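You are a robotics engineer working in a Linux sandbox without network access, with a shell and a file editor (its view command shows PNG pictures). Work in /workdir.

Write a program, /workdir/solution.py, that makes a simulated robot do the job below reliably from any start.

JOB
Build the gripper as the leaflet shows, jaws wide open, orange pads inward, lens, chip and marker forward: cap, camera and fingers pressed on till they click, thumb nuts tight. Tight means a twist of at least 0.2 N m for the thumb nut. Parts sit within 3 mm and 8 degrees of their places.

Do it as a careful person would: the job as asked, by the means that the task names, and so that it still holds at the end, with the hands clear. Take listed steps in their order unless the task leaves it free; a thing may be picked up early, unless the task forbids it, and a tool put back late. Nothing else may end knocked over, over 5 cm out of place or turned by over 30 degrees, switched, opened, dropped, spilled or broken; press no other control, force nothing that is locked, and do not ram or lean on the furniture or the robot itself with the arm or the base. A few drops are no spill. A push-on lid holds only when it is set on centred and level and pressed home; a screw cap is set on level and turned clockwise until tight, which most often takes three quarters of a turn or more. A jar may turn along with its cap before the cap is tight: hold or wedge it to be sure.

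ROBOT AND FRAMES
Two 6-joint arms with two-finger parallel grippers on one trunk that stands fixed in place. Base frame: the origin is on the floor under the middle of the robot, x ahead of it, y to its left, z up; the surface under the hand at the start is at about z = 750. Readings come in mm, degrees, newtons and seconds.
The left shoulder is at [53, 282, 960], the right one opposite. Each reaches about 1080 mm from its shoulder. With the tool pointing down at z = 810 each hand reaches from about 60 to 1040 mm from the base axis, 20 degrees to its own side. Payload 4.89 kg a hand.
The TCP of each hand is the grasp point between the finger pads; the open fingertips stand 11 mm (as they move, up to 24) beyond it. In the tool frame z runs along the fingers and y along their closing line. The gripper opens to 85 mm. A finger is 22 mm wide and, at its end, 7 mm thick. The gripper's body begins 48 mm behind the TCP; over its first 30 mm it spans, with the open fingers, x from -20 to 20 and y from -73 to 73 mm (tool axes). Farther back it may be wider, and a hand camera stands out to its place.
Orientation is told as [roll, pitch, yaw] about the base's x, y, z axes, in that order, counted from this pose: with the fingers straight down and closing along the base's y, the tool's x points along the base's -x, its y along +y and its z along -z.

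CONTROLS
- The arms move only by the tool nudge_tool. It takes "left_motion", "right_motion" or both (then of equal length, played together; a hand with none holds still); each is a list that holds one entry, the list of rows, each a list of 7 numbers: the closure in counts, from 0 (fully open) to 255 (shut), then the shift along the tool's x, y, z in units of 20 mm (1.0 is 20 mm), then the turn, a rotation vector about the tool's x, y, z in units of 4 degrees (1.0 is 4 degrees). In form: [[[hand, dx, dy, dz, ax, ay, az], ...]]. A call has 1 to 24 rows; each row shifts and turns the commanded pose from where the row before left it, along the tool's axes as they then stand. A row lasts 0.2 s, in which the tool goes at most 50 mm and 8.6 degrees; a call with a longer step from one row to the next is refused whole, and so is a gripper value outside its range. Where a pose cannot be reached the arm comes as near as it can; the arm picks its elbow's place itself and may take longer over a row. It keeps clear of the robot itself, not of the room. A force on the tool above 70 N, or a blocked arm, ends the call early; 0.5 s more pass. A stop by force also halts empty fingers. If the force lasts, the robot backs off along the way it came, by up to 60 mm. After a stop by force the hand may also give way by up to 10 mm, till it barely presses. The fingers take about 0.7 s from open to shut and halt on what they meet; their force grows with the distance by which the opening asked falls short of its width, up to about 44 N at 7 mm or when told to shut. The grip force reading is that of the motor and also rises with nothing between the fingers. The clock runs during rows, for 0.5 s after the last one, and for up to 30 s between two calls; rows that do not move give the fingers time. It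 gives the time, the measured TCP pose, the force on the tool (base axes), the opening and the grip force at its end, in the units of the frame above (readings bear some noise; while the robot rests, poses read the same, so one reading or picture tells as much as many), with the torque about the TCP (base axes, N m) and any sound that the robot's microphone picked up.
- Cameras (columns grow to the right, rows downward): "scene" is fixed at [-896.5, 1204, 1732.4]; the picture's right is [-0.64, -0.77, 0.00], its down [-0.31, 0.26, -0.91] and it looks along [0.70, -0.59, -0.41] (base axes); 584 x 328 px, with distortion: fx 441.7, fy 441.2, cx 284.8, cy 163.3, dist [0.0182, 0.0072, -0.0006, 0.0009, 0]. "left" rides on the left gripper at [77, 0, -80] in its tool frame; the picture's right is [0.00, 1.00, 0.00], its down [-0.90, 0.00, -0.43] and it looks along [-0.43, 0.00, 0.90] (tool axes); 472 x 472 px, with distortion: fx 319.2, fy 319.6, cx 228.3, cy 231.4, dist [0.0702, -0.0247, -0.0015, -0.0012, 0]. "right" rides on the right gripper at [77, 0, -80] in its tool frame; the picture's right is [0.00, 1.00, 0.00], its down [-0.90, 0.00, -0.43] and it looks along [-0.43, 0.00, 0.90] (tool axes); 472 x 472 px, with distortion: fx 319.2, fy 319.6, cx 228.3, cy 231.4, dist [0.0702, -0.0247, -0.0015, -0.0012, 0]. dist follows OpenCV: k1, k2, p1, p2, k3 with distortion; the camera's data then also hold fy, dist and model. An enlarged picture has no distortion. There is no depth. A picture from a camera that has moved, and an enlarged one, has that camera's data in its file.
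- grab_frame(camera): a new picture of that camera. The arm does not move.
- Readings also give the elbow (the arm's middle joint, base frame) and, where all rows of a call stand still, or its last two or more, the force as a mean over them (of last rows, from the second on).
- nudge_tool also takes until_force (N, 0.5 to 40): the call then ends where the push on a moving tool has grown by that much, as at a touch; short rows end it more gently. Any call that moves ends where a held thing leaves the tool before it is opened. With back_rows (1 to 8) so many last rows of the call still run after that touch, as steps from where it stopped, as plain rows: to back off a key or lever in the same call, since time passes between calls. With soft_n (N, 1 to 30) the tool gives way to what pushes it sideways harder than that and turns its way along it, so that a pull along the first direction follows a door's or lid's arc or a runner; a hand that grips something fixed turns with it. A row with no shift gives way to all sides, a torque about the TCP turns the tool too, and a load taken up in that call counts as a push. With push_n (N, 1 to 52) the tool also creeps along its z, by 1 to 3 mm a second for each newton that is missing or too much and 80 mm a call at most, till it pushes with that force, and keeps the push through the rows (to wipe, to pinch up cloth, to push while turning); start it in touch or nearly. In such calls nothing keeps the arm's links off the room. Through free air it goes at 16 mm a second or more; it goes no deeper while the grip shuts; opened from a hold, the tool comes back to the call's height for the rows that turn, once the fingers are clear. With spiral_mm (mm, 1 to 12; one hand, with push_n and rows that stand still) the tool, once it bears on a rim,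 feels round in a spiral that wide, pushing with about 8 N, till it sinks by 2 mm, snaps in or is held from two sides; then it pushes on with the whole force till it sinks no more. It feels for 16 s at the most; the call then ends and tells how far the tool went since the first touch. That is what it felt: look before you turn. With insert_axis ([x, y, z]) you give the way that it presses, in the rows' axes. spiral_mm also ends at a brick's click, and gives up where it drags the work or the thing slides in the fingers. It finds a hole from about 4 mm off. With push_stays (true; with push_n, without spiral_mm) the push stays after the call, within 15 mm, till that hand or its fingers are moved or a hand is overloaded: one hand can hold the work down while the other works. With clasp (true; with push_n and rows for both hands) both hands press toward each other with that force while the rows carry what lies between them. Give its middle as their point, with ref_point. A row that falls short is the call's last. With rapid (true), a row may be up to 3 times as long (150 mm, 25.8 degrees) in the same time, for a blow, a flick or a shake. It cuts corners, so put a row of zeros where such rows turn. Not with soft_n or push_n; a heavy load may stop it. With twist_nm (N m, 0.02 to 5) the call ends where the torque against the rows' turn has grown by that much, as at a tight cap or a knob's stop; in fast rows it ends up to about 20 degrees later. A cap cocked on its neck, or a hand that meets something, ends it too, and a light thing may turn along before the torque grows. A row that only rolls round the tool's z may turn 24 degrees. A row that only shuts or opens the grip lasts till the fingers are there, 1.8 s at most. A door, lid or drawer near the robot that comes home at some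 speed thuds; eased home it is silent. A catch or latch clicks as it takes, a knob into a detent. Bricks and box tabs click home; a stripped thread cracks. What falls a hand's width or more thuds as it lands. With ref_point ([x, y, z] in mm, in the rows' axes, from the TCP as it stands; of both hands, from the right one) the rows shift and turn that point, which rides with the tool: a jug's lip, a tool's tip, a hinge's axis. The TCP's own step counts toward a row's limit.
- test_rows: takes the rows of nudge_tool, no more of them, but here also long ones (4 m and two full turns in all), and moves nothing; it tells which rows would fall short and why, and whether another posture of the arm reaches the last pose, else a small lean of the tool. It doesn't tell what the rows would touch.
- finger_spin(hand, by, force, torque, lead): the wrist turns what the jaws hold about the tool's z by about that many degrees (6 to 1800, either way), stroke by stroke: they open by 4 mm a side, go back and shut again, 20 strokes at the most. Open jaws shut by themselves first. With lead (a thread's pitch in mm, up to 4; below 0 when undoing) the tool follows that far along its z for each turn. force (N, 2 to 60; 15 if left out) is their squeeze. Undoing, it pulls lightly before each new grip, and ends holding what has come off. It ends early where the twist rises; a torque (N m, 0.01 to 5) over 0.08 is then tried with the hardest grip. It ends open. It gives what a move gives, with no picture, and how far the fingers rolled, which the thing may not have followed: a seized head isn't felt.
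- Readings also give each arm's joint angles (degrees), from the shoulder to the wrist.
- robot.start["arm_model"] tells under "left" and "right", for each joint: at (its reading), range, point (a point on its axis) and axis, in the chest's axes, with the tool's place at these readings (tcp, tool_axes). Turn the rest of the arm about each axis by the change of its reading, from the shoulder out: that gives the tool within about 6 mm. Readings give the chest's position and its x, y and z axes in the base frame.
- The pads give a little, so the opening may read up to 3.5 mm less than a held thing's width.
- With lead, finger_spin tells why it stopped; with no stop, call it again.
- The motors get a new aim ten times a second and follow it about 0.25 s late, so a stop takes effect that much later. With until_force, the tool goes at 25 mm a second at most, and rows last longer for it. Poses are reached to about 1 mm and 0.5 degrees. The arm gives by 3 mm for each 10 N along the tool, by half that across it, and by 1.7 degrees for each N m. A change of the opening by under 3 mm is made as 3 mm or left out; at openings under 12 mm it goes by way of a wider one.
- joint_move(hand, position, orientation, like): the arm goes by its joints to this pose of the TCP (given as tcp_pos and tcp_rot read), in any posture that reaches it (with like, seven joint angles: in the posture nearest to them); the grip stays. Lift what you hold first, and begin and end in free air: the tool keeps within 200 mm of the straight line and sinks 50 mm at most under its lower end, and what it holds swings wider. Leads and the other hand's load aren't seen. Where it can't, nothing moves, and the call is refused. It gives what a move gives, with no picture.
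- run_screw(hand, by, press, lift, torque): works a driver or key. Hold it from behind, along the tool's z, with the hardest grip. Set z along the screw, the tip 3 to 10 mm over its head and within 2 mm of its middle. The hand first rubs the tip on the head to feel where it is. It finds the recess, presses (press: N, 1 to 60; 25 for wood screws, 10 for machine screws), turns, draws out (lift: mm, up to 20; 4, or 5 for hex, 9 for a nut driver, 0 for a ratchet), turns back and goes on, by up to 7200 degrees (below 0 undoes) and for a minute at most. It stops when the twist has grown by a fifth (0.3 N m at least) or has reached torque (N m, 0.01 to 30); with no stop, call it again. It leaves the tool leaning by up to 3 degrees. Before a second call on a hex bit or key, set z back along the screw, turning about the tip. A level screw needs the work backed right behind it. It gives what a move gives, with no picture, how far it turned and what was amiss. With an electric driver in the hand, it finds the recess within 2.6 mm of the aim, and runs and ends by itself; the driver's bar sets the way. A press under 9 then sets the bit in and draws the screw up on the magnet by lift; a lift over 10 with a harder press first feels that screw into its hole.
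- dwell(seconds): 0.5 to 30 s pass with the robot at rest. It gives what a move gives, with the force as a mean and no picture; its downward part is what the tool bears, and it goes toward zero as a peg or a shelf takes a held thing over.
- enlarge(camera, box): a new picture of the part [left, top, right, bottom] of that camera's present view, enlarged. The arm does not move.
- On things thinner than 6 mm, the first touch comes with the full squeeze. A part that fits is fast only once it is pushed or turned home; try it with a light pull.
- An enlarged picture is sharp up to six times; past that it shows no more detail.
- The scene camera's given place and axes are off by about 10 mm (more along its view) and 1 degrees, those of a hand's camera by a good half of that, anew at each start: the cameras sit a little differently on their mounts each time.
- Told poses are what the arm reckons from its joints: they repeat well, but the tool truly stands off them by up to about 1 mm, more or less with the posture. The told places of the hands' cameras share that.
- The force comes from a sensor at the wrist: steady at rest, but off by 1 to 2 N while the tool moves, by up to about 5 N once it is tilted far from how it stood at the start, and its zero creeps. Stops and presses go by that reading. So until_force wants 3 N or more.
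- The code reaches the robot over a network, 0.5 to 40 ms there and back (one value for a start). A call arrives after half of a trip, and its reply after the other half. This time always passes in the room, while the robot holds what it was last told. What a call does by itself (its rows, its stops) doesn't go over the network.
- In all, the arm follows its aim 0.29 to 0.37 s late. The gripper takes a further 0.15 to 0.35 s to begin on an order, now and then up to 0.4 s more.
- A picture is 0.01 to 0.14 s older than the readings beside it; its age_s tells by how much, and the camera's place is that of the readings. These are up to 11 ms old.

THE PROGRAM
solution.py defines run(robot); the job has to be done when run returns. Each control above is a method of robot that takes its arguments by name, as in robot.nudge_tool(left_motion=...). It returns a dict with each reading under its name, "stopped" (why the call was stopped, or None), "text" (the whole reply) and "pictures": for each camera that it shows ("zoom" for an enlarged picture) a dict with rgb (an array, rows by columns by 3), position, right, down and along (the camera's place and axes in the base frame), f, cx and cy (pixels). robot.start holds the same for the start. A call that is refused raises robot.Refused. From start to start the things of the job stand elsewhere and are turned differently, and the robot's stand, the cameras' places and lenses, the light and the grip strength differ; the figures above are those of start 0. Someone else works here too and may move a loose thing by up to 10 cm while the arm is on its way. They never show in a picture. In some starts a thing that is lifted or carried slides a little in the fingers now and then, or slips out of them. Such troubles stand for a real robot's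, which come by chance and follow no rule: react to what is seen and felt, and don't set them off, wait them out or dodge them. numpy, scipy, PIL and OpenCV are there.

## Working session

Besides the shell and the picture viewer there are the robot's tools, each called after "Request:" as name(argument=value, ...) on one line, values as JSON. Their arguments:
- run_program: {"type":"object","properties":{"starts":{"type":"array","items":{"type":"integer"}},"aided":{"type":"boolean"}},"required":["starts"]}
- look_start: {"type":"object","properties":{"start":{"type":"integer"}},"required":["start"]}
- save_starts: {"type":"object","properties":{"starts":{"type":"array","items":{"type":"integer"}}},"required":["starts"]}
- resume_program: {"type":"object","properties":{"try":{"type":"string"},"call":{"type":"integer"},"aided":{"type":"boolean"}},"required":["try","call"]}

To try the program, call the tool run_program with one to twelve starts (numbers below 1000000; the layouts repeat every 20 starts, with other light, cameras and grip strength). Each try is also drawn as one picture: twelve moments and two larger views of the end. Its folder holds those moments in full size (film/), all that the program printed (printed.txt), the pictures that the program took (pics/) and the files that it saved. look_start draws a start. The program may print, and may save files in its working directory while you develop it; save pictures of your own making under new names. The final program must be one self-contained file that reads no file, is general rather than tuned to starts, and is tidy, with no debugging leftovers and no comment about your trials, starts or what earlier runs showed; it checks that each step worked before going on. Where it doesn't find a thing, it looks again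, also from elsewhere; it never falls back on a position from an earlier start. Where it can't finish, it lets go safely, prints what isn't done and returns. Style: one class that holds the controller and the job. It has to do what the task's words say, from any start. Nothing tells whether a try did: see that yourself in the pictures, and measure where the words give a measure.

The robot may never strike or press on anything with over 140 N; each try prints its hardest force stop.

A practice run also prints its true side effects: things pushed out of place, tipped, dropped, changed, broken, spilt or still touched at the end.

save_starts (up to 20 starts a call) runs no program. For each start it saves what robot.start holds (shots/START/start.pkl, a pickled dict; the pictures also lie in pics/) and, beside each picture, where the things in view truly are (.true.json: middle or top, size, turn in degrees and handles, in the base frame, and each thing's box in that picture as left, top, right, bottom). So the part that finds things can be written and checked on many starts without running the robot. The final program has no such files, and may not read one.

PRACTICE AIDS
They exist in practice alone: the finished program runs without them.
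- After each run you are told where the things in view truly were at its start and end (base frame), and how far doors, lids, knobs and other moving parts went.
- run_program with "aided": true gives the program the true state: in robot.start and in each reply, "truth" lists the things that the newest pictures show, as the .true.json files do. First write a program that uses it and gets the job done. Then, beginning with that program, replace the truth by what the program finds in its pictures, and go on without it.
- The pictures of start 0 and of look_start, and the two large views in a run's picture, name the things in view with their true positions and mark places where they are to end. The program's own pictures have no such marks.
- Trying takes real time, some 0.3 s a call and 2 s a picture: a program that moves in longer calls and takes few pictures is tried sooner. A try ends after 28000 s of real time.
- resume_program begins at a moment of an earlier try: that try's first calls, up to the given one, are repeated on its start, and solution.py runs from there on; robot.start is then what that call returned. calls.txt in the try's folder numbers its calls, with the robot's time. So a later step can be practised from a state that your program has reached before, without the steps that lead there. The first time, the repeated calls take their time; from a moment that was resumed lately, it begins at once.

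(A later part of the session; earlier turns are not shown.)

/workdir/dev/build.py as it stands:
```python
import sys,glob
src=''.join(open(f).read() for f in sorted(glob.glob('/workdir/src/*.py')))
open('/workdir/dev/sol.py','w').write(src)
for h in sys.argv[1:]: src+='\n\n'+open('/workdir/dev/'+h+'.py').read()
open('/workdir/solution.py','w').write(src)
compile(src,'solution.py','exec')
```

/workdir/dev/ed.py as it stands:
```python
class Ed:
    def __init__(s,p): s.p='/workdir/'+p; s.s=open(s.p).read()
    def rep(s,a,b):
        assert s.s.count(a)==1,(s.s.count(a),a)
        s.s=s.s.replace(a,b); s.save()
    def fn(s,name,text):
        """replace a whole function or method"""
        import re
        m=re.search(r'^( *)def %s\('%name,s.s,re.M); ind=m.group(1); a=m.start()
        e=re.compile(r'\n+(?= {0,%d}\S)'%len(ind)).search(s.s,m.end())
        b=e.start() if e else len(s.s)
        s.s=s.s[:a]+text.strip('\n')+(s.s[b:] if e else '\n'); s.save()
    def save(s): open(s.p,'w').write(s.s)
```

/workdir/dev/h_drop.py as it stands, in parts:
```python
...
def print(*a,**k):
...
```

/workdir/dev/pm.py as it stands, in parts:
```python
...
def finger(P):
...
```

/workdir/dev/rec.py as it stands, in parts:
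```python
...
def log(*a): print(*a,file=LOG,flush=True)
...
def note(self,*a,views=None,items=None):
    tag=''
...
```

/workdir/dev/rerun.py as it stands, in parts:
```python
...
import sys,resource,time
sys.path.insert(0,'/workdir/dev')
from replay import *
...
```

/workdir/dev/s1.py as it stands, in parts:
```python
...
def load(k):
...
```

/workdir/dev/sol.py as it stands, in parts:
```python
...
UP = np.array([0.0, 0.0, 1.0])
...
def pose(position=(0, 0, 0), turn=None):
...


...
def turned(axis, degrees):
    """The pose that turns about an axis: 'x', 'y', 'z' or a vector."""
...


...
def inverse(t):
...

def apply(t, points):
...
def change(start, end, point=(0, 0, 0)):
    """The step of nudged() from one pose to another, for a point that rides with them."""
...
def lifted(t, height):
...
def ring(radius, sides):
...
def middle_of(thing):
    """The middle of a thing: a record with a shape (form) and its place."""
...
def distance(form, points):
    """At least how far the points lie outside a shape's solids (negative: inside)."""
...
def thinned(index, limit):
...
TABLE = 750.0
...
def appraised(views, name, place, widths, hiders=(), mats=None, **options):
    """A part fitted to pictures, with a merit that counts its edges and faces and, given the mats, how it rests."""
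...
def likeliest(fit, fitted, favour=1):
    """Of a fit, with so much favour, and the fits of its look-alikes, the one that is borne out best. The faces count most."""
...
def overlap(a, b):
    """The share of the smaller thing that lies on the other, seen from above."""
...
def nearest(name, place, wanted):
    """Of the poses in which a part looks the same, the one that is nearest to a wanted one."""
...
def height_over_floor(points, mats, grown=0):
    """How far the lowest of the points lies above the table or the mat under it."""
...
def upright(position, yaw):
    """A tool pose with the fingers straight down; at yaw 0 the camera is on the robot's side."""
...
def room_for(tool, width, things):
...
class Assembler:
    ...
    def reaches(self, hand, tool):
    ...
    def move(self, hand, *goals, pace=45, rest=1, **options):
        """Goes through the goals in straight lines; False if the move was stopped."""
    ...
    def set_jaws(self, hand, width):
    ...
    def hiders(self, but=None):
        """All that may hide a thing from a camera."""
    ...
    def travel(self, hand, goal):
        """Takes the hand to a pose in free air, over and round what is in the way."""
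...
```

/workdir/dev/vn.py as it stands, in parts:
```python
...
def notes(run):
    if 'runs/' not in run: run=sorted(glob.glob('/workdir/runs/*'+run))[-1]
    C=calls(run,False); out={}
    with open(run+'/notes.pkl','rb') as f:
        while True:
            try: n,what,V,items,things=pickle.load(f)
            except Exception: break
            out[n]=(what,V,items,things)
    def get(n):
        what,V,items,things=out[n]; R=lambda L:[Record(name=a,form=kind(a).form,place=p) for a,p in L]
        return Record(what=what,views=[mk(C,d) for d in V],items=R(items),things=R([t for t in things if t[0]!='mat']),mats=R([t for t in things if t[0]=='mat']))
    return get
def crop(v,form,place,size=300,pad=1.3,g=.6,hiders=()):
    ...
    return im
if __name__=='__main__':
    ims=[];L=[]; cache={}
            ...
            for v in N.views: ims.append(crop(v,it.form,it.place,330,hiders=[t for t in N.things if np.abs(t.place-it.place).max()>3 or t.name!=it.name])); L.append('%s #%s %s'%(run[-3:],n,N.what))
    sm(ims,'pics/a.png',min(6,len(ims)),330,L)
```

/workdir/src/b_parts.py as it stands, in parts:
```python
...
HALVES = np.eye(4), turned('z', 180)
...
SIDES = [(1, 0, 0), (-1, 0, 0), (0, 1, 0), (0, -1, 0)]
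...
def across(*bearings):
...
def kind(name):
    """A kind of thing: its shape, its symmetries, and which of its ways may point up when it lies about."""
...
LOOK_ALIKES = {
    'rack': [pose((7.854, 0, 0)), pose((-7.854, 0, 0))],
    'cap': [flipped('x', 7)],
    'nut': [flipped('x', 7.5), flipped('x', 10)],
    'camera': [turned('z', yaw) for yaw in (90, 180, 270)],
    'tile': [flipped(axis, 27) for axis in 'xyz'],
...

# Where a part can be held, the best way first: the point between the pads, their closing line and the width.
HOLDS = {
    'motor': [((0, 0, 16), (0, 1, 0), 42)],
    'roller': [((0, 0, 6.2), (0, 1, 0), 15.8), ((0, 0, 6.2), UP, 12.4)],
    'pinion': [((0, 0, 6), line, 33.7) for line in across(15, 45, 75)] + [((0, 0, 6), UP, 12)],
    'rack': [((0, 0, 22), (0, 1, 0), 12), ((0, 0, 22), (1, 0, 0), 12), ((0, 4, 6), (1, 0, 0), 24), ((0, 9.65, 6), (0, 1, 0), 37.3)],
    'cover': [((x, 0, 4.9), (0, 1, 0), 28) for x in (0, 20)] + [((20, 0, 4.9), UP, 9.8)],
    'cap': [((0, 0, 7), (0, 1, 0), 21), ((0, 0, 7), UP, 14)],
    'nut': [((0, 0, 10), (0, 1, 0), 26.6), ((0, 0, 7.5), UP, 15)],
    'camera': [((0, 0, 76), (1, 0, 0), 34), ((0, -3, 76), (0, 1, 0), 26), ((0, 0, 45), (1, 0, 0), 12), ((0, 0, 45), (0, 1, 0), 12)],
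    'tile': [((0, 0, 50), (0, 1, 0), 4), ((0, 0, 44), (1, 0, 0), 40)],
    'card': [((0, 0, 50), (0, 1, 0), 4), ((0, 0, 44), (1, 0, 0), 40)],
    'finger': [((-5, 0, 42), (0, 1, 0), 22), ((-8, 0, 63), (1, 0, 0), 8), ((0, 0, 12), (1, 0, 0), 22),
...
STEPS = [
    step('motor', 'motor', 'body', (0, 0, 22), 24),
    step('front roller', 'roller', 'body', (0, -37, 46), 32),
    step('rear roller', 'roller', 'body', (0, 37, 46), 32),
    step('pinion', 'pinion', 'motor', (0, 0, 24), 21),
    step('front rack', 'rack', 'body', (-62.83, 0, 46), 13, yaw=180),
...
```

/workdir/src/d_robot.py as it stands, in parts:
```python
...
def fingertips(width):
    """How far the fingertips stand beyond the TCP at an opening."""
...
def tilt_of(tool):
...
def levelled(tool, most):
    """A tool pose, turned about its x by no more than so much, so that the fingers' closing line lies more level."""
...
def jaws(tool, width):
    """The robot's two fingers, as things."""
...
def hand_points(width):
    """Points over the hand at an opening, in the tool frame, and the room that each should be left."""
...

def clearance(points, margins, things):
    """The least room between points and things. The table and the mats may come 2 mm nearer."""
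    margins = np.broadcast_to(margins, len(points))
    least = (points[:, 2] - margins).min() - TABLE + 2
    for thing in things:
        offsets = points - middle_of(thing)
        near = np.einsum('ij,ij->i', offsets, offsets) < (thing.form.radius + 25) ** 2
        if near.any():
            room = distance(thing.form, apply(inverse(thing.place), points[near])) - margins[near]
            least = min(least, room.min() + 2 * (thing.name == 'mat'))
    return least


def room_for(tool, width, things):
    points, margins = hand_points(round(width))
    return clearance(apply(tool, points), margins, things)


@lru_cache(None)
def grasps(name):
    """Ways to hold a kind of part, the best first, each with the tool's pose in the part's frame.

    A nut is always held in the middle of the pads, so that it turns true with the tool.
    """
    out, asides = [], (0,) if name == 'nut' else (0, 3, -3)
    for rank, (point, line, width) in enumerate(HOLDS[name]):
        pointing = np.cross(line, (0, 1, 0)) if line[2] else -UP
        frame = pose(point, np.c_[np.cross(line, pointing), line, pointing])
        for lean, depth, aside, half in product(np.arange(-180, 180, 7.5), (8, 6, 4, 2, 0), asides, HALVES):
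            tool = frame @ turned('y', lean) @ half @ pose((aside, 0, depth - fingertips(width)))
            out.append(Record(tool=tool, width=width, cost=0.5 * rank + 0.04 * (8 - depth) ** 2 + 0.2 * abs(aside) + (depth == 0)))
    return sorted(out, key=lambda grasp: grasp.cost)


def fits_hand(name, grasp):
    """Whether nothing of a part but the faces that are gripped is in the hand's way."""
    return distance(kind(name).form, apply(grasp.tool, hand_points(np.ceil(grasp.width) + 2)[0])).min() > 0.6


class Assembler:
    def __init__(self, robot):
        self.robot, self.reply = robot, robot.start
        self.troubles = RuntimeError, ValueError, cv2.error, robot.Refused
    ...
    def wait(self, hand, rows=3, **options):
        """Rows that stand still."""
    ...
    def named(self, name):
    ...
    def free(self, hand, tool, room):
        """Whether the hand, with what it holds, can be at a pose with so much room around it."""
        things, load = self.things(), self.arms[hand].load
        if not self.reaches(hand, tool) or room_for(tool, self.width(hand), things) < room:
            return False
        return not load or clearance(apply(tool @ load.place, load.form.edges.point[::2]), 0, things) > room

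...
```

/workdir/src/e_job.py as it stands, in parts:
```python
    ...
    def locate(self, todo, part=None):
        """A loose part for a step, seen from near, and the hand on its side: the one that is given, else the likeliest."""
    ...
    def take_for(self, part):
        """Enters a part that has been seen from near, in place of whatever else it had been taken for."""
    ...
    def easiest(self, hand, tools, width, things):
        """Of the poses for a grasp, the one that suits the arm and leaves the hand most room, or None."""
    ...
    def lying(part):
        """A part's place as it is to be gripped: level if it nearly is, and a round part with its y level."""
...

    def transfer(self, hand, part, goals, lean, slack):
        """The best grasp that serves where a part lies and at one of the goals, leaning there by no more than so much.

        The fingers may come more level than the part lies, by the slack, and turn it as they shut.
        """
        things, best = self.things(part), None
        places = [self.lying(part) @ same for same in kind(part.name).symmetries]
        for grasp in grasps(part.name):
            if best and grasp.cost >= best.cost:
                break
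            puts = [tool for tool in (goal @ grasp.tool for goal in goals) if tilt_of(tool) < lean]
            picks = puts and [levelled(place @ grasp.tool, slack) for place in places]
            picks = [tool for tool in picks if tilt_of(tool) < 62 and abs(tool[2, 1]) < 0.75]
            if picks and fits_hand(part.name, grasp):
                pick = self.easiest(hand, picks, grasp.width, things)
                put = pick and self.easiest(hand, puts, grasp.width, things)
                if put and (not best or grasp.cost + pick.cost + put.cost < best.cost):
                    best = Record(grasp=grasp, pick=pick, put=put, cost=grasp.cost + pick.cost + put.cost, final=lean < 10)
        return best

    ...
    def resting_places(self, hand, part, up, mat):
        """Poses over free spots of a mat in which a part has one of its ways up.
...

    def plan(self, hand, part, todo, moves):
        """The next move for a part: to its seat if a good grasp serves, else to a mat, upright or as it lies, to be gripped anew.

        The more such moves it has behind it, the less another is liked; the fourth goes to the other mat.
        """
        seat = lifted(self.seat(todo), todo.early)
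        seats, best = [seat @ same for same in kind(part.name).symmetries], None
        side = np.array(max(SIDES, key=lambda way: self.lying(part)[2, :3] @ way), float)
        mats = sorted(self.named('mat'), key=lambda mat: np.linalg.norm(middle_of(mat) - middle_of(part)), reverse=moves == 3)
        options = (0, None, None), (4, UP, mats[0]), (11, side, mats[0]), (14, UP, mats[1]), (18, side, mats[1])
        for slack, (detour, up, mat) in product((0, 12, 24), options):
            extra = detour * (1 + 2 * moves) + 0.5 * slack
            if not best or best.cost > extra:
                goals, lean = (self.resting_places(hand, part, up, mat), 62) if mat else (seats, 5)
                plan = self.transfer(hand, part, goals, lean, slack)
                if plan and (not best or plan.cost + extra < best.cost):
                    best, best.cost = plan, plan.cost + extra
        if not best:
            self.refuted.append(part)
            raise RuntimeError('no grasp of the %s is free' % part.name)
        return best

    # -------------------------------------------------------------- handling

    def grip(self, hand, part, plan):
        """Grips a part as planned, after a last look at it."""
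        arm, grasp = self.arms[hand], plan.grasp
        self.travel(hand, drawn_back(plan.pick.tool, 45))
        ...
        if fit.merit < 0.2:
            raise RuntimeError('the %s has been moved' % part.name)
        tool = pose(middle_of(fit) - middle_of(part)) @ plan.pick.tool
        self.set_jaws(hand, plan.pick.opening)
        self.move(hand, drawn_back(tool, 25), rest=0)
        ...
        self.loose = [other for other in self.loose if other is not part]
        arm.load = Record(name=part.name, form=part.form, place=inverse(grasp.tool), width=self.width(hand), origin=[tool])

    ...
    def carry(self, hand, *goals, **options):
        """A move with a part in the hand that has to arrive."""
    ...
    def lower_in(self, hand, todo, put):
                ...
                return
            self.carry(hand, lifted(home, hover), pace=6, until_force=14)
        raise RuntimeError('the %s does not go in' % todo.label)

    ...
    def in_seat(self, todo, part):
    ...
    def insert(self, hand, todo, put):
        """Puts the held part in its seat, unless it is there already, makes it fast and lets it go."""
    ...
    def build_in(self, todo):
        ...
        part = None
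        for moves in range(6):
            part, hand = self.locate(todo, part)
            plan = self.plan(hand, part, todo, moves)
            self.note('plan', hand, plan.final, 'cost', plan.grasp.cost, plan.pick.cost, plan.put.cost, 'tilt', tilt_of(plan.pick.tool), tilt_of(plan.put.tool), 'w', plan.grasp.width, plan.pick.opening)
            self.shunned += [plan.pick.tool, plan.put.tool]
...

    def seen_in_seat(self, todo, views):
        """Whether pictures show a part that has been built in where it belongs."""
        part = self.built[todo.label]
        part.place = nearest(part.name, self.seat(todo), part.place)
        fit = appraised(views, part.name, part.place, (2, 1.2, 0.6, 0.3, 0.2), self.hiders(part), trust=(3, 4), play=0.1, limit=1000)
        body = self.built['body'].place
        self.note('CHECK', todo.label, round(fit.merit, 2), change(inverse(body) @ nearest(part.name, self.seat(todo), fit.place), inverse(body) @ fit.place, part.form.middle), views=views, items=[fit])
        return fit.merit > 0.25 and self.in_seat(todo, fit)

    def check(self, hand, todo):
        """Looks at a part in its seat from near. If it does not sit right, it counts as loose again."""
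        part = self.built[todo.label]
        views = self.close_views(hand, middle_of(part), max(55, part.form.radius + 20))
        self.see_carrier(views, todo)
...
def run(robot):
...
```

View /workdir/pics/b.png

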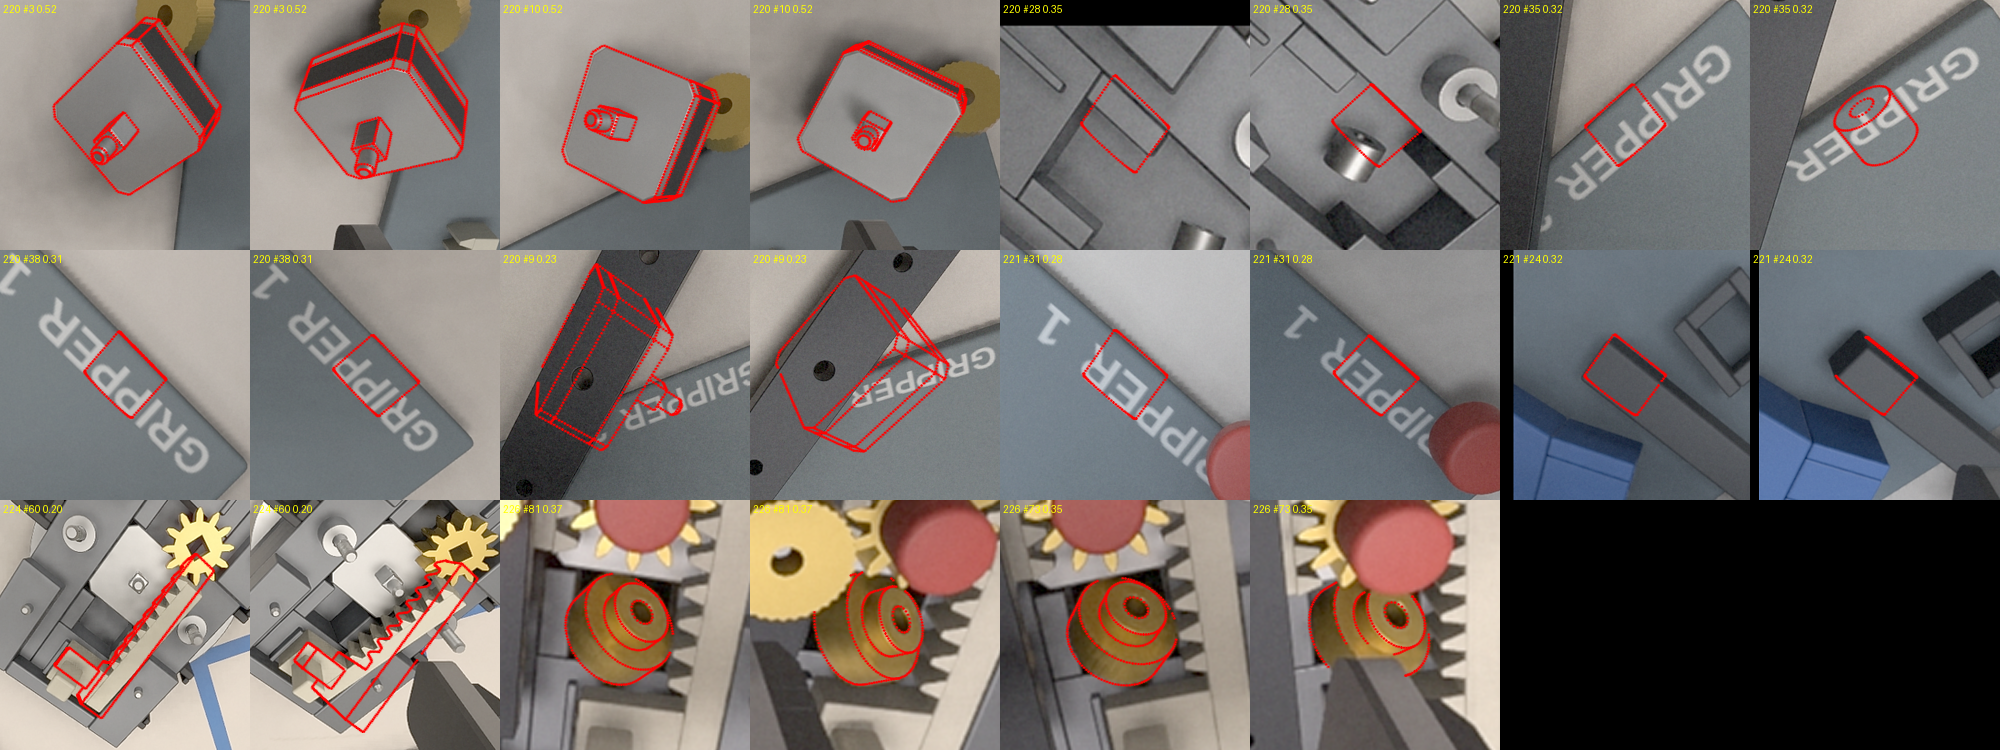

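```bash
cd /workdir; cat > /tmp/e1.py <<'EOF'
import sys; sys.path.insert(0,'/workdir/dev')
from ed import Ed
D=Ed('src/d_robot.py')
D.fn('clearance','''
def rooms(points, things):
    """The room between each of the points and the things. The table and the mats may come 2 mm nearer."""
    least = points[:, 2] - TABLE + 2
    for thing in things:
        offsets = points - middle_of(thing)
        near = np.einsum('ij,ij->i', offsets, offsets) < (thing.form.radius + 25) ** 2
        if near.any():
            room = distance(thing.form, apply(inverse(thing.place), points[near])) + 2 * (thing.name == 'mat')
            least[near] = np.minimum(least[near], room)
    return least
''')
D.rep("return clearance(apply(tool, points), margins, things)","return (rooms(apply(tool, points), things) - margins).min()")
D.rep("clearance(apply(tool @ load.place, load.form.edges.point[::2]), 0, things) > room","rooms(apply(tool @ load.place, load.form.edges.point[::2]), things).min() > room")
D.fn('grasps','''
def grasps(name):
    """Ways to hold a kind of part, the best first, each with the tool's pose in the part's frame.

    A nut that is held from its top is in the middle of the pads, so that it turns true with the tool.
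    """
    out, offsets = [], [*product((8, 6, 4, 2, 0), (0, 3, -3)), *product((4, 2, 0), (6, -6, 9, -9))]
    for rank, (point, line, width) in enumerate(HOLDS[name]):
        pointing = np.cross(line, (0, 1, 0)) if line[2] else -UP
        frame = pose(point, np.c_[np.cross(line, pointing), line, pointing])
        for lean, half in product(np.arange(-180, 180, 7.5), HALVES):
            way = frame @ turned('y', lean) @ half
            for depth, aside in offsets:
                cost = 0.5 * rank + 0.04 * (8 - depth) ** 2 + (depth == 0) + 0.2 * abs(aside) + 0.1 * max(0, abs(aside) - 3) ** 2
                if name != 'nut' or lean or not aside:
                    out.append(Record(tool=way @ pose((aside, 0, depth - fingertips(width))), width=width, cost=cost))
    return sorted(out, key=lambda grasp: grasp.cost)


def steep(name, places, lean):
    """For each grasp of a kind of part and each place of the part, whether the tool leans by less than so much."""
    return np.array([grasp.tool[:3, 2] for grasp in grasps(name)]) @ np.array(places)[:, 2, :3].T < -np.cos(np.radians(lean))
''')
J=Ed('src/e_job.py')
J.fn('transfer','''
    def picker(self, hand, part, slack):
        """For the grasps of a part: which of them may serve where it lies, and a function that tells how one does.

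        The fingers may come more level than the part lies, by the slack, and turn it as they shut.
        """
        places = np.array([self.lying(part) @ same for same in kind(part.name).symmetries])
        things, usable = self.things(part), steep(part.name, places, 62 + slack)

        @lru_cache(None)
        def pick(number):
            grasp = grasps(part.name)[number]
            tools = [levelled(place @ grasp.tool, slack) for place in places[usable[number]]]
            tools = [tool for tool in tools if tilt_of(tool) < 62 and abs(tool[2, 1]) < 0.75]
            return tools and fits_hand(part.name, grasp) and self.easiest(hand, tools, grasp.width, things)

        return Record(usable=usable.any(1), pick=pick)

    def transfer(self, hand, part, picker, goals, lean, limit):
        """The best grasp, at a cost under the limit, that serves where a part lies and at one of the goals, within a lean."""
        things, best, usable = self.things(part), None, steep(part.name, goals, lean)
        for number in np.flatnonzero(usable.any(1) & picker.usable):
            grasp = grasps(part.name)[number]
            pick = grasp.cost < limit and picker.pick(number)
            if pick and grasp.cost + pick.cost < limit:
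                put = self.easiest(hand, np.array(goals)[usable[number]] @ grasp.tool, grasp.width, things)
                if put and grasp.cost + pick.cost + put.cost < limit:
                    limit = grasp.cost + pick.cost + put.cost
                    best = Record(grasp=grasp, pick=pick, put=put, cost=limit, final=lean < 10)
        return best
''')
J.fn('plan','''
    def plan(self, hand, part, todo, moves):
        """The next move for a part, if any grasp is free: to its seat or, to be gripped anew, to a mat, upright or as it lies.

        The more such moves it has behind it, the less another is liked; the fourth goes to the other mat.
        """
        seat = lifted(self.seat(todo), todo.early)
        seats, best, limit = [seat @ same for same in kind(part.name).symmetries], None, np.inf
        side = np.array(max(SIDES, key=lambda way: self.lying(part)[2, :3] @ way), float)
        mats = sorted(self.named('mat'), key=lambda mat: np.linalg.norm(middle_of(mat) - middle_of(part)), reverse=moves == 3)
        options = (0, None, None), (4, UP, mats[0]), (11, side, mats[0]), (14, UP, mats[1]), (16, -UP, mats[0]), (18, side, mats[1])
        for slack in 0, 12, 24:
            picker = self.picker(hand, part, slack)
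            for detour, up, mat in options:
                extra = detour * (1 + 2 * moves) + 0.5 * slack
                goals = extra < limit and (self.resting_places(hand, part, up, mat) if mat else seats)
                plan = goals and self.transfer(hand, part, picker, goals, 62 if mat else 5, limit - extra)
                if plan:
                    best, limit = plan, plan.cost + extra
        return best
''')
J.rep("""        tool = pose(middle_of(fit) - middle_of(part)) @ plan.pick.tool
""","""        planned = pose(middle_of(fit) - middle_of(part)) @ plan.pick.tool
        spare = height_over_floor(apply(planned, hand_points(round(grasp.width))[0]), self.named('mat'))
        tool = lifted(planned, -spare - 0.3) if part.name in PLATES and spare < 4 else planned
""")
J.rep("""place=inverse(grasp.tool), width=self.width(hand), origin=[tool])""","""width=self.width(hand), origin=[tool],
                          place=inverse(tool) @ planned @ inverse(grasp.tool))""")
J.rep("""            self.carry(hand, lifted(home, hover), pace=6, until_force=14)
        raise""","""            self.wait(hand, 4, push_n=2)
            self.carry(hand, lifted(home, hover), pace=6, until_force=14)
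        raise""") if 0 else None
P=Ed('src/b_parts.py')
P.rep("""    'rack': [((0, 0, 22), (0, 1, 0), 12), ((0, 0, 22), (1, 0, 0), 12), ((0, 4, 6), (1, 0, 0), 24), ((0, 9.65, 6), (0, 1, 0), 37.3)],
    'cover': [((x, 0, 4.9), (0, 1, 0), 28) for x in (0, 20)] + [((20, 0, 4.9), UP, 9.8)],""",
"""    'rack': [((0, 0, 22), (0, 1, 0), 12), ((0, 0, 22), (1, 0, 0), 12), ((0, 4, 6), (1, 0, 0), 24), ((0, 9.65, 6), (0, 1, 0), 37.3),
             ((-30, 20.5, 6), (0, 1, 0), 15.5), ((-30, 23, 6), UP, 12)],
    'cover': [((x, 0, 4.9), (0, 1, 0), 28) for x in (0, 20)] + [((20, 0, 4.9), UP, 9.8), ((48, 0, 4.9), (0, 1, 0), 28)],""")
P.rep("""    'camera': [((0, 0, 76), (1, 0, 0), 34), ((0, -3, 76), (0, 1, 0), 26), ((0, 0, 45), (1, 0, 0), 12), ((0, 0, 45), (0, 1, 0), 12)],
    'tile': [((0, 0, 50), (0, 1, 0), 4), ((0, 0, 44), (1, 0, 0), 40)],
    'card': [((0, 0, 50), (0, 1, 0), 4), ((0, 0, 44), (1, 0, 0), 40)],""",
"""    'camera': [((0, 0, 76), (1, 0, 0), 34), ((0, -3, 76), (0, 1, 0), 26)]
              + [((0, 0, z), line, 12) for z in (45, 18) for line in across(0, 90)],
    'tile': PLATE_HOLDS,
    'card': PLATE_HOLDS,""")
P.rep("""# Where a part can be held, the best way first: the point between the pads, their closing line and the width.
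""","""PLATES = 'tile', 'card'

# Where a part can be held, the best way first: the point between the pads, their closing line and the width.
PLATE_HOLDS = ([((0, 0, 50), (0, 1, 0), 4)] + [((0, y, z), (1, 0, 0), 40) for z in (44, 20) for y in (1.5, -1.5)]
               + [((0, y, 27), UP, 54) for y in (1.5, -1.5)] + [((x, 0, z), (0, 1, 0), 4) for x, z in ((16, 44), (-16, 44), (0, 4))])
""")
EOF
python3 /tmp/e1.py; grep -n "clearance" src/*.py; grep -n "stopped or lost: None" -B8 runs/018_*/log.txt | cut -c1-220 | head -50
```

```text
(no output)
```

```bash
cd /workdir; ls runs/018_start221 | head -20; grep -l "on its way: None" runs/01[678]*/*.txt; grep -h "on its way: None" -B7 runs/01[678]*/log*.txt | cut -c1-230 | head -40
```

```text
calls.pkl
calls.txt
film
film.png
log.txt
notes.pkl
pics
printed.txt
solution.py
state_120.pkl
state_148.pkl
state_199.pkl
state_219.pkl
state_246.pkl
state_297.pkl
state_379.pkl
state_460.pkl
state_493.pkl
state_544.pkl
state_600.pkl
runs/018_start221/log.txt
runs/018_start225/log.txt
768/1376   load 0.61 [-0.23 -0.08 -0.53 0.28 -0.75 0.03] #68
768/1376   correct [ 0.76 -1.54 3.07 -0.31 -1.07 -0.8 ] 
770/1377   base 0.80 [-0.33 0.1  0.03 -0.01 0.02 -0.04] #69
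770/1377   load 0.64 [ 0.06 -0.04 -0.2  0.04 -0.29 0. ] #70
770/1377   correct [ 0.07 -0.54 0.74 0.18 -0.24 -0.31] 
772/1380   down 11.88 True [0.40 -0.60 0.40] 
773/1397   spiral [ 0.62 1.7 11.58 -0.09 0.04 0.19] None None [0.20 0.70 8.00] 
774/1398 TROUBLE RuntimeError('the rack was stopped or lost on its way: None') 
--
676/1070   correct [-0.08 -0.9  0.81 3.53 -0.36 -0.05] 
678/1072   base 0.76 [-0.05 0.24 0.07 -0.02 0.01 0.01] #70
678/1072   carrier 0.71 [-0.04 -0.14 -0.03 0.01 -0.06 -0.59] #71
678/1072   load 0.71 [-0.23 0.  0.36 0.18 -0.58 0.02] #72
678/1072   correct [-0.58 0.42 0.73 0.56 -0.33 -0.08] 
680/1074   down 8.22 True [0.00 -0.20 1.90] 
681/1092   spiral [-0.3  1.18 7.92 -0.43 0.3 -0.97] None None [-4.40 -2.80 9.70] 
682/1093 TROUBLE RuntimeError('the cap was stopped or lost on its way: None') 
```

```bash
cd /workdir; cat > /tmp/e2.py <<'EOF'
import sys; sys.path.insert(0,'/workdir/dev')
from ed import Ed
J=Ed('src/e_job.py')
J.rep("""            self.carry(hand, lifted(home, hover), pace=6, until_force=14)
        raise""","""            self.move(hand, lifted(home, hover), pace=6, until_force=14)
        raise""")
J.fn('seen_in_seat','''
    def seen_in_seat(self, todo, views):
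        """Whether pictures show a part that has been built in where it belongs, and the right way round."""
        part = self.built[todo.label]
        part.place = nearest(part.name, self.seat(todo), part.place)

        def fitted(place):
            return appraised(views, part.name, place, (2, 1.2, 0.6, 0.3, 0.2), self.hiders(part), trust=(3, 4), play=0.1, limit=1000)

        fit = likeliest(fitted(part.place), fitted, favour=1.35)
        self.note('CHECK', todo.label, round(fit.merit, 2), change(inverse(self.built['body'].place) @ nearest(part.name, self.seat(todo), fit.place), inverse(self.built['body'].place) @ fit.place, part.form.middle), views=views, items=[fit])
        return fit.merit > 0.25 and self.in_seat(todo, fit)
''')
EOF
python3 /tmp/e2.py; python3 dev/build.py rec h_steps
cat > dev/pl.py <<'EOF'
from snap import *
from vn import notes
import re
def show(A,hand,part,label):
    todo=[t for t in STEPS if t.label==label][0]; t0=time.time()
    p=A.plan(hand,part,todo,0)
    if p: print(label,'final',p.final,'cost %.1f %.1f %.1f'%(p.grasp.cost,p.pick.cost,p.put.cost),'tilts %.0f %.0f'%(tilt_of(p.pick.tool),tilt_of(p.put.tool)),'w',p.grasp.width,p.pick.opening,'%.1fs'%(time.time()-t0))
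    else: print(label,'NONE','%.1fs'%(time.time()-t0))
    return p
def case(run,n):
    d=sorted(glob.glob('/workdir/runs/*'+run.replace('_','_start')))[-1]; at=label=None
    for line in open(d+'/log.txt'):
        m=re.search(r'@(\d+)',line)
        if m: at=int(m.group(1))
        m=re.search(r'===== (\D+) \d',line)
        if m: label=m.group(1)
        if re.search(r'#%d\b'%n,line): break
    A,C=load(run,at); N=notes(run.replace('_','_start'))(n); part=N.items[0]; part.merit=.7
    A.loose=[t for t in A.loose if t.name!=part.name or t.merit>.45 and overlap(t,part)<.3]; A.take_for(part)
    hand='left' if middle_of(part)[1]>A.built['body'].place[1,3]/2 else 'right'
    return A,hand,part,label
if __name__=='__main__':
    for a in sys.argv[1:]:
        run,*ns=a.split(':')
        for n in ns:
            A,hand,part,label=case(run,int(n)); print(run,n,np.round(apply(inverse(A.built['body'].place),middle_of(part))),np.round(part.place[2,:3],2),end=' '); show(A,hand,part,label)
EOF
(python3 dev/pl.py 018_239:76:92:100 018_234:89 018_221:56 > /tmp/o1 2>&1 & python3 dev/pl.py 018_224:26 018_225:61 018_226:47 018_230:100:134 > /tmp/o2 2>&1; wait); cat /tmp/o1 /tmp/o2
```

```text
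Still running in the background as job /tmp/bash_jobs.1000/cf4195ab529b (pid 8078).
```

```bash
cat /tmp/o1 /tmp/o2; ps aux | grep pl.py | head
```

```text
018_239 76 [-337. -185.    8.] [ 0.    0.01 -1.  ] rear nut final False cost 0.6 0.0 0.0 tilts 0 0 w 26.6 37.6 3.2s
018_239 92 [153. 472.   3.] [ 0. -1. -0.] driver card final False cost 2.4 0.0 0.0 tilts 0 0 w 40 51 3.4s
018_239 100 [108. 171.  12.] [ 0.   -1.    0.01] driver card final False cost 6.7 0.9 1.7 tilts 38 53 w 40 51 2.7s
018_234 89 [159. -85.   3.] [ 0. -1.  0.] driver card final False cost 4.4 0.2 0.2 tilts 0 0 w 54 65 5.2s
018_221 56 [-49.  -8.  52.] [0. 0. 1.] pinion NONE 563.0s
agent     8217  0.0  0.0   4320  2688 ?        S    10:59   0:00 grep pl.py
```

```bash
cd /workdir; kill -- -$(cat /tmp/bash_jobs.1000/cf4195ab529b/pid); cat > /tmp/e3.py <<'EOF'
import sys; sys.path.insert(0,'/workdir/dev')
from ed import Ed
D=Ed('src/d_robot.py')
D.rep('''@lru_cache(None)
def grasps(name):''','''@lru_cache(None)
def jaw_corners(width):
    return np.vstack([apply(finger.place, finger.form.corners) for finger in jaws(np.eye(4), width)])


def roughly_free(tools, width, things):
    """Those of the tool poses in which the fingers' corners meet nothing."""
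    if not tools:
        return []
    room = rooms(np.vstack([apply(tool, jaw_corners(round(width))) for tool in tools]), things)
    return [tool for tool, least in zip(tools, room.reshape(len(tools), -1).min(1)) if least > 1]


@lru_cache(None)
def grasps(name):''')
J=Ed('src/e_job.py')
J.rep("""            tools = [tool for tool in tools if tilt_of(tool) < 62 and abs(tool[2, 1]) < 0.75]
""","""            tools = roughly_free([tool for tool in tools if tool[2, 2] < -0.47 and abs(tool[2, 1]) < 0.75], grasp.width + 6, things)
""")
J.rep("""                put = self.easiest(hand, np.array(goals)[usable[number]] @ grasp.tool, grasp.width, things)
""","""                tools = roughly_free([*np.array(goals)[usable[number]] @ grasp.tool], grasp.width + 6, things)
                put = self.easiest(hand, tools, grasp.width, things)
""")
EOF
python3 /tmp/e3.py; python3 dev/build.py rec h_steps
(timeout 280 python3 dev/pl.py 018_221:56 018_230:100:134 > /tmp/o1 2>&1 & timeout 280 python3 dev/pl.py  018_225:61 018_226:47 018_224:26 > /tmp/o2 2>&1; wait); cat /tmp/o1 /tmp/o2
```

```text
018_221 56 [-49.  -8.  52.] [0. 0. 1.] pinion NONE 15.2s
018_230 100 [52. 87. 13.] [0.98 0.   0.19] camera NONE 5.5s
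018_230 134 [-36. -17.  67.] [0.44 0.84 0.32] marker tile final False cost 6.2 2.2 0.0 tilts 55 8 w 40 51 18.5s
018_225 61 [ 1. 88.  5.] [-0.    0.02  1.  ] rear cover final False cost 7.2 2.4 1.4 tilts 45 45 w 28 34 4.6s
018_226 47 [-28. -87.   5.] [ 0.   -0.02  1.  ] rear cover NONE 10.7s
018_224 26 [ 23. -12.  52.] [0.01 0.01 1.  ] pinion NONE 35.9s
```

```bash
cd /workdir; cat > dev/cv.py <<'EOF'
from vn import *
ims=[];L=[]
for a in sys.argv[1:]:
    run,*ns=a.split(':'); g=notes(run.replace('_','_start'))
    for n in ns:
        N=g(int(n)); it=N.items[0]
        v=N.views[0]; ims.append(crop(v,it.form,it.place,400,pad=3)); L.append('%s #%s'%(run[-3:],n))
sm(ims,'pics/a.png',min(4,len(ims)),400,L)
EOF
python3 dev/cv.py 018_221:56 018_224:26 018_230:100 018_226:47
```

```text
(no output)
```

View /workdir/pics/a.png

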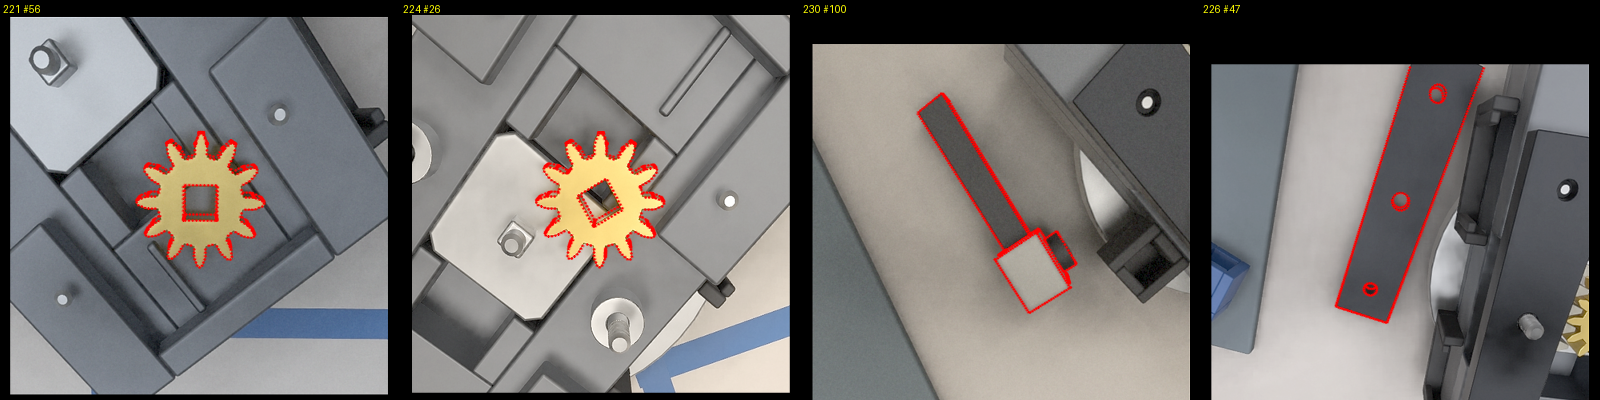

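```bash
cd /workdir; cat > /tmp/e4.py <<'EOF'
import sys; sys.path.insert(0,'/workdir/dev')
from ed import Ed
J=Ed('src/e_job.py')
J.rep('''    # -------------------------------------------------------------- handling
''','''    def ways_out(self, part):
        """The level shifts that a part is free to make on firm ground, those first that open it to most grasps from above."""
        things, skin = self.things(part), apply(part.place, part.form.edges.point[::3])
        sole = np.c_[skin[:, :2], np.full(len(skin), skin[:, 2].min() - 3)]
        places = [self.lying(part) @ same for same in kind(part.name).symmetries]
        pairs = np.argwhere(steep(part.name, places, 12))
        holds = [(places[k], grasps(part.name)[number]) for number, k in pairs[thinned(np.arange(len(pairs) // 2), 120)]]
        tight = min(0, rooms(skin + 2 * UP, things).min()) - 0.2

        def free(shift):
            return rooms(skin + shift + 2 * UP, things).min() > tight and np.mean(rooms(sole + shift, things) < 0) > 0.4

        def appeal(shift):
            room = [room_for(pose(shift) @ place @ grasp.tool, grasp.width + 6, things) for place, grasp in holds]
            return np.sum(np.clip(room, 0, 2)) - 0.01 * np.linalg.norm(shift)

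        shifts = [np.r_[way, 0] for length in (8, 16, 28, 45, 70) for way in ring(length, 16)]
        return sorted([shift for shift in shifts if all(free(shift * k / 5) for k in range(1, 6))], key=appeal, reverse=True)

    def plan_drag(self, hand, part):
        """A shift that takes a part into the open, and the pose in which the shut fingers stand on its top."""
        things, faces = self.things(part), part.form.faces
        tops = apply(part.place, faces.point[faces.normal @ part.place[2, :3] > 0.7])
        tops = tops[thinned(np.argsort(np.linalg.norm(tops - middle_of(part) - 20 * UP, axis=1)), 16)]
        tools = [upright(top + fingertips(0) * UP, yaw) for top in tops for yaw in range(0, 360, 30)]
        tools = [tool for tool in tools if self.reaches(hand, tool) and room_for(tool, 0, things) > 2.5]
        for shift, tool in product(self.ways_out(part), tools):
            if all(self.reaches(hand, way) and room_for(way, 0, things) > 2.5 for way in (pose(shift / 2) @ tool, pose(shift) @ tool)):
                return tool, shift
        self.refuted.append(part)
        raise RuntimeError('the %s cannot be reached' % part.name)

    # -------------------------------------------------------------- handling

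    def drag(self, hand, part):
        """Draws a part that no grasp can reach into the open, with the shut fingers pressed on its top."""
        tool, shift = self.plan_drag(hand, part)
        self.set_jaws(hand, 0)
        self.travel(hand, lifted(tool, 45))
        if self.move(hand, lifted(tool, 12), pace=5, until_force=4, rest=0):
            self.move(hand, lifted(tool, -4), pace=2, until_force=4, rest=0)
        start = self.tool(hand)
        self.note('  touch', change(tool, start), self.reply[hand + '_ft_force'], 'shift', shift)
        self.move(hand, lifted(start, -2))
        self.note('  press', change(tool, self.tool(hand)), self.reply[hand + '_ft_force'])
        self.move(hand, pose(shift - 2 * UP) @ start, pace=4, until_force=14)
        self.note('  drag', change(start, self.tool(hand)), self.reply['stopped'], self.reply[hand + '_ft_force'])
        part.place = pose((self.tool(hand) - start)[:3, 3] * (1, 1, 0)) @ part.place
        self.move(hand, lifted(self.arms[hand].aim, 50), pace=15)
''')
J.rep('''        for moves in range(6):
            part, hand = self.locate(todo, part)
            plan = self.plan(hand, part, todo, moves)
''','''        for moves in range(7):
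            part, hand = self.locate(todo, part)
            plan = self.plan(hand, part, todo, moves)
            if not plan:
                self.drag(hand, part)
                continue
''')
EOF
python3 /tmp/e4.py; python3 dev/build.py rec h_steps
cat > dev/pd.py <<'EOF'
from pl import *
for a in sys.argv[1:]:
    run,*ns=a.split(':')
    for n in ns:
        A,hand,part,label=case(run,int(n)); B=inverse(A.built['body'].place); t0=time.time()
        tool,shift=A.plan_drag(hand,part)
        print(run,n,np.round(apply(B,middle_of(part))),'shift',np.round(B[:3,:3]@shift),'at',np.round(apply(inverse(part.place),tool[:3,3]-fingertips(0)*UP)),'%.0fs'%(time.time()-t0),end=' ')
        part.place=pose(shift)@part.place; show(A,hand,part,label)
EOF
(timeout 280 python3 dev/pd.py 018_221:56 018_230:100 > /tmp/o1 2>&1 & timeout 280 python3 dev/pd.py  018_226:47 018_224:26 > /tmp/o2 2>&1; wait); cat /tmp/o1 /tmp/o2
```

```text
018_221 56 [-49.  -8.  52.] shift [8. 1. 0.] at [-5.  1. 12.] 9s pinion final True cost 4.2 3.3 1.2 tilts 0 0 w 33.7 39.7 17.3s
018_230 100 [52. 87. 13.] shift [-15.  43.   0.] at [ 6. -3. 48.] 43s camera final False cost 0.5 0.2 2.3 tilts 19 60 w 26 37 0.6s
018_226 47 [-28. -87.   5.] shift [-69. -13.   0.] at [ 1. -4. 10.] 41s rear cover final True cost 1.9 0.0 0.0 tilts 0 0 w 28 39 1.7s
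018_224 26 [ 23. -12.  52.] shift [13. 10.  0.] at [ 5.  0. 12.] 13s pinion final True cost 1.7 2.7 0.9 tilts 0 0 w 33.7 44.7 9.0s
```

```bash
cd /workdir
cat > dev/ck.py <<'EOF'
from vn import *
import re
for run in sys.argv[1:]:
    d=sorted(glob.glob('/workdir/runs/*'+run.replace('_','_start')))[-1]; g=notes(d); out=[]
    for line in open(d+'/log.txt'):
        m=re.search(r'CHECK (\D+) ([\d.]+) .*#(\d+)',line)
        if not m: continue
        N=g(int(m.group(3))); it=N.items[0]
        if it.name not in LOOK_ALIKES: continue
        hid=[t for t in N.things if not(t.name==it.name and np.abs(t.place-it.place)[:3,3].max()<6)]
        f=lambda place: appraised(N.views,it.name,place,(2,1.2,.6,.3,.2),hid,trust=(3,4),play=.1,limit=1000)
        a=f(it.place); val=lambda o:o.merit*o.faces**2
        out.append('%s %.2f/%.2f'%(it.name[:4],a.merit,max(val(f(a.place@s)) for s in LOOK_ALIKES[it.name])/val(a)))
    print(run,' '.join(out))
EOF
(timeout 550 python3 dev/ck.py 016_201 016_205 017_228 > /tmp/o1 2>&1 & timeout 550 python3 dev/ck.py 016_206 016_207 018_236 > /tmp/o2 2>&1; wait); cat /tmp/o1 /tmp/o2
```

```text
016_201 rack 0.67/0.54 rack 0.63/0.62 cap 0.78/0.79 nut 0.77/0.55 nut 0.77/0.56 tile 0.73/0.46 card 0.59/0.61 came 0.56/0.73 tip 0.52/0.33 tip 0.63/0.45
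016_205 rack 0.66/0.67 rack 0.64/0.54 cap 0.80/0.75 nut 0.74/0.52 nut 0.75/0.53 tile 0.73/0.32 card 0.62/0.71 came 0.66/0.70 tip 0.54/0.34 tip 0.63/0.46
017_228 rack 0.67/0.67 rack 0.62/0.73 cap 0.76/0.77 nut 0.71/0.58 nut 0.75/0.52 came 0.59/0.73 card 0.67/0.64 tile 0.70/0.46 tip 0.71/0.46 tip 0.61/0.38 cap 0.63/0.75 nut 0.63/0.52 nut 0.55/0.48 came 0.55/0.49 card 0.55/0.56 tile 0.64/0.18 tip 0.56/0.49 tip 0.40/0.49 tip 0.52/0.37
016_206 rack 0.68/0.68 rack 0.65/0.53 cap 0.75/0.79 nut 0.78/0.54 nut 0.77/0.55 tile 0.69/0.51 card 0.58/0.62 came 0.69/0.69 tip 0.66/0.43 tip 0.53/0.33
016_207 rack 0.66/0.62 rack 0.63/0.56 cap 0.77/0.74 nut 0.73/0.53 nut 0.72/0.55 tile 0.69/0.49 card 0.62/0.71 came 0.54/0.63 tip 0.61/0.46 tip 0.49/0.33
018_236 rack 0.63/0.71 rack 0.63/0.59 cap 0.76/0.78 nut 0.76/0.56 nut 0.75/0.56 came 0.73/0.72 card 0.71/1.02 tile 0.75/0.51 tip 0.71/0.46 tip 0.61/0.36 cap 0.66/0.70 nut 0.70/0.51 nut 0.72/0.51 came 0.61/0.67 card 0.54/1.04 tile 0.60/1.08 tip 0.53/0.48 tip 0.45/0.33
```

```bash
cd /workdir; grep -E "CHECK (driver|marker)" runs/018_start236/log.txt | cut -c1-120; python3 dev/vn.py 018_236:$(grep -E "CHECK (driver|marker)" runs/018_start236/log.txt | sed 's/.*#//' | tr -d ' ' | paste -sd:)
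```

```text
716/1213 CHECK driver card 0.68 [-0.04 -0.11 0.21 0.03 -0.26 -0.25] #96
850/1455 CHECK marker tile 0.65 [ 0.56 -0.22 -0.33 0.19 -0.07 0.45] #114
1369/2276 CHECK driver card 0.55 [-0.6 -0.27 0.44 -0.58 0.3 -0.74] #191
1369/2276 CHECK marker tile 0.59 [ 0.96 0.86 0.28 0.05 -1.34 0.41] #192
```

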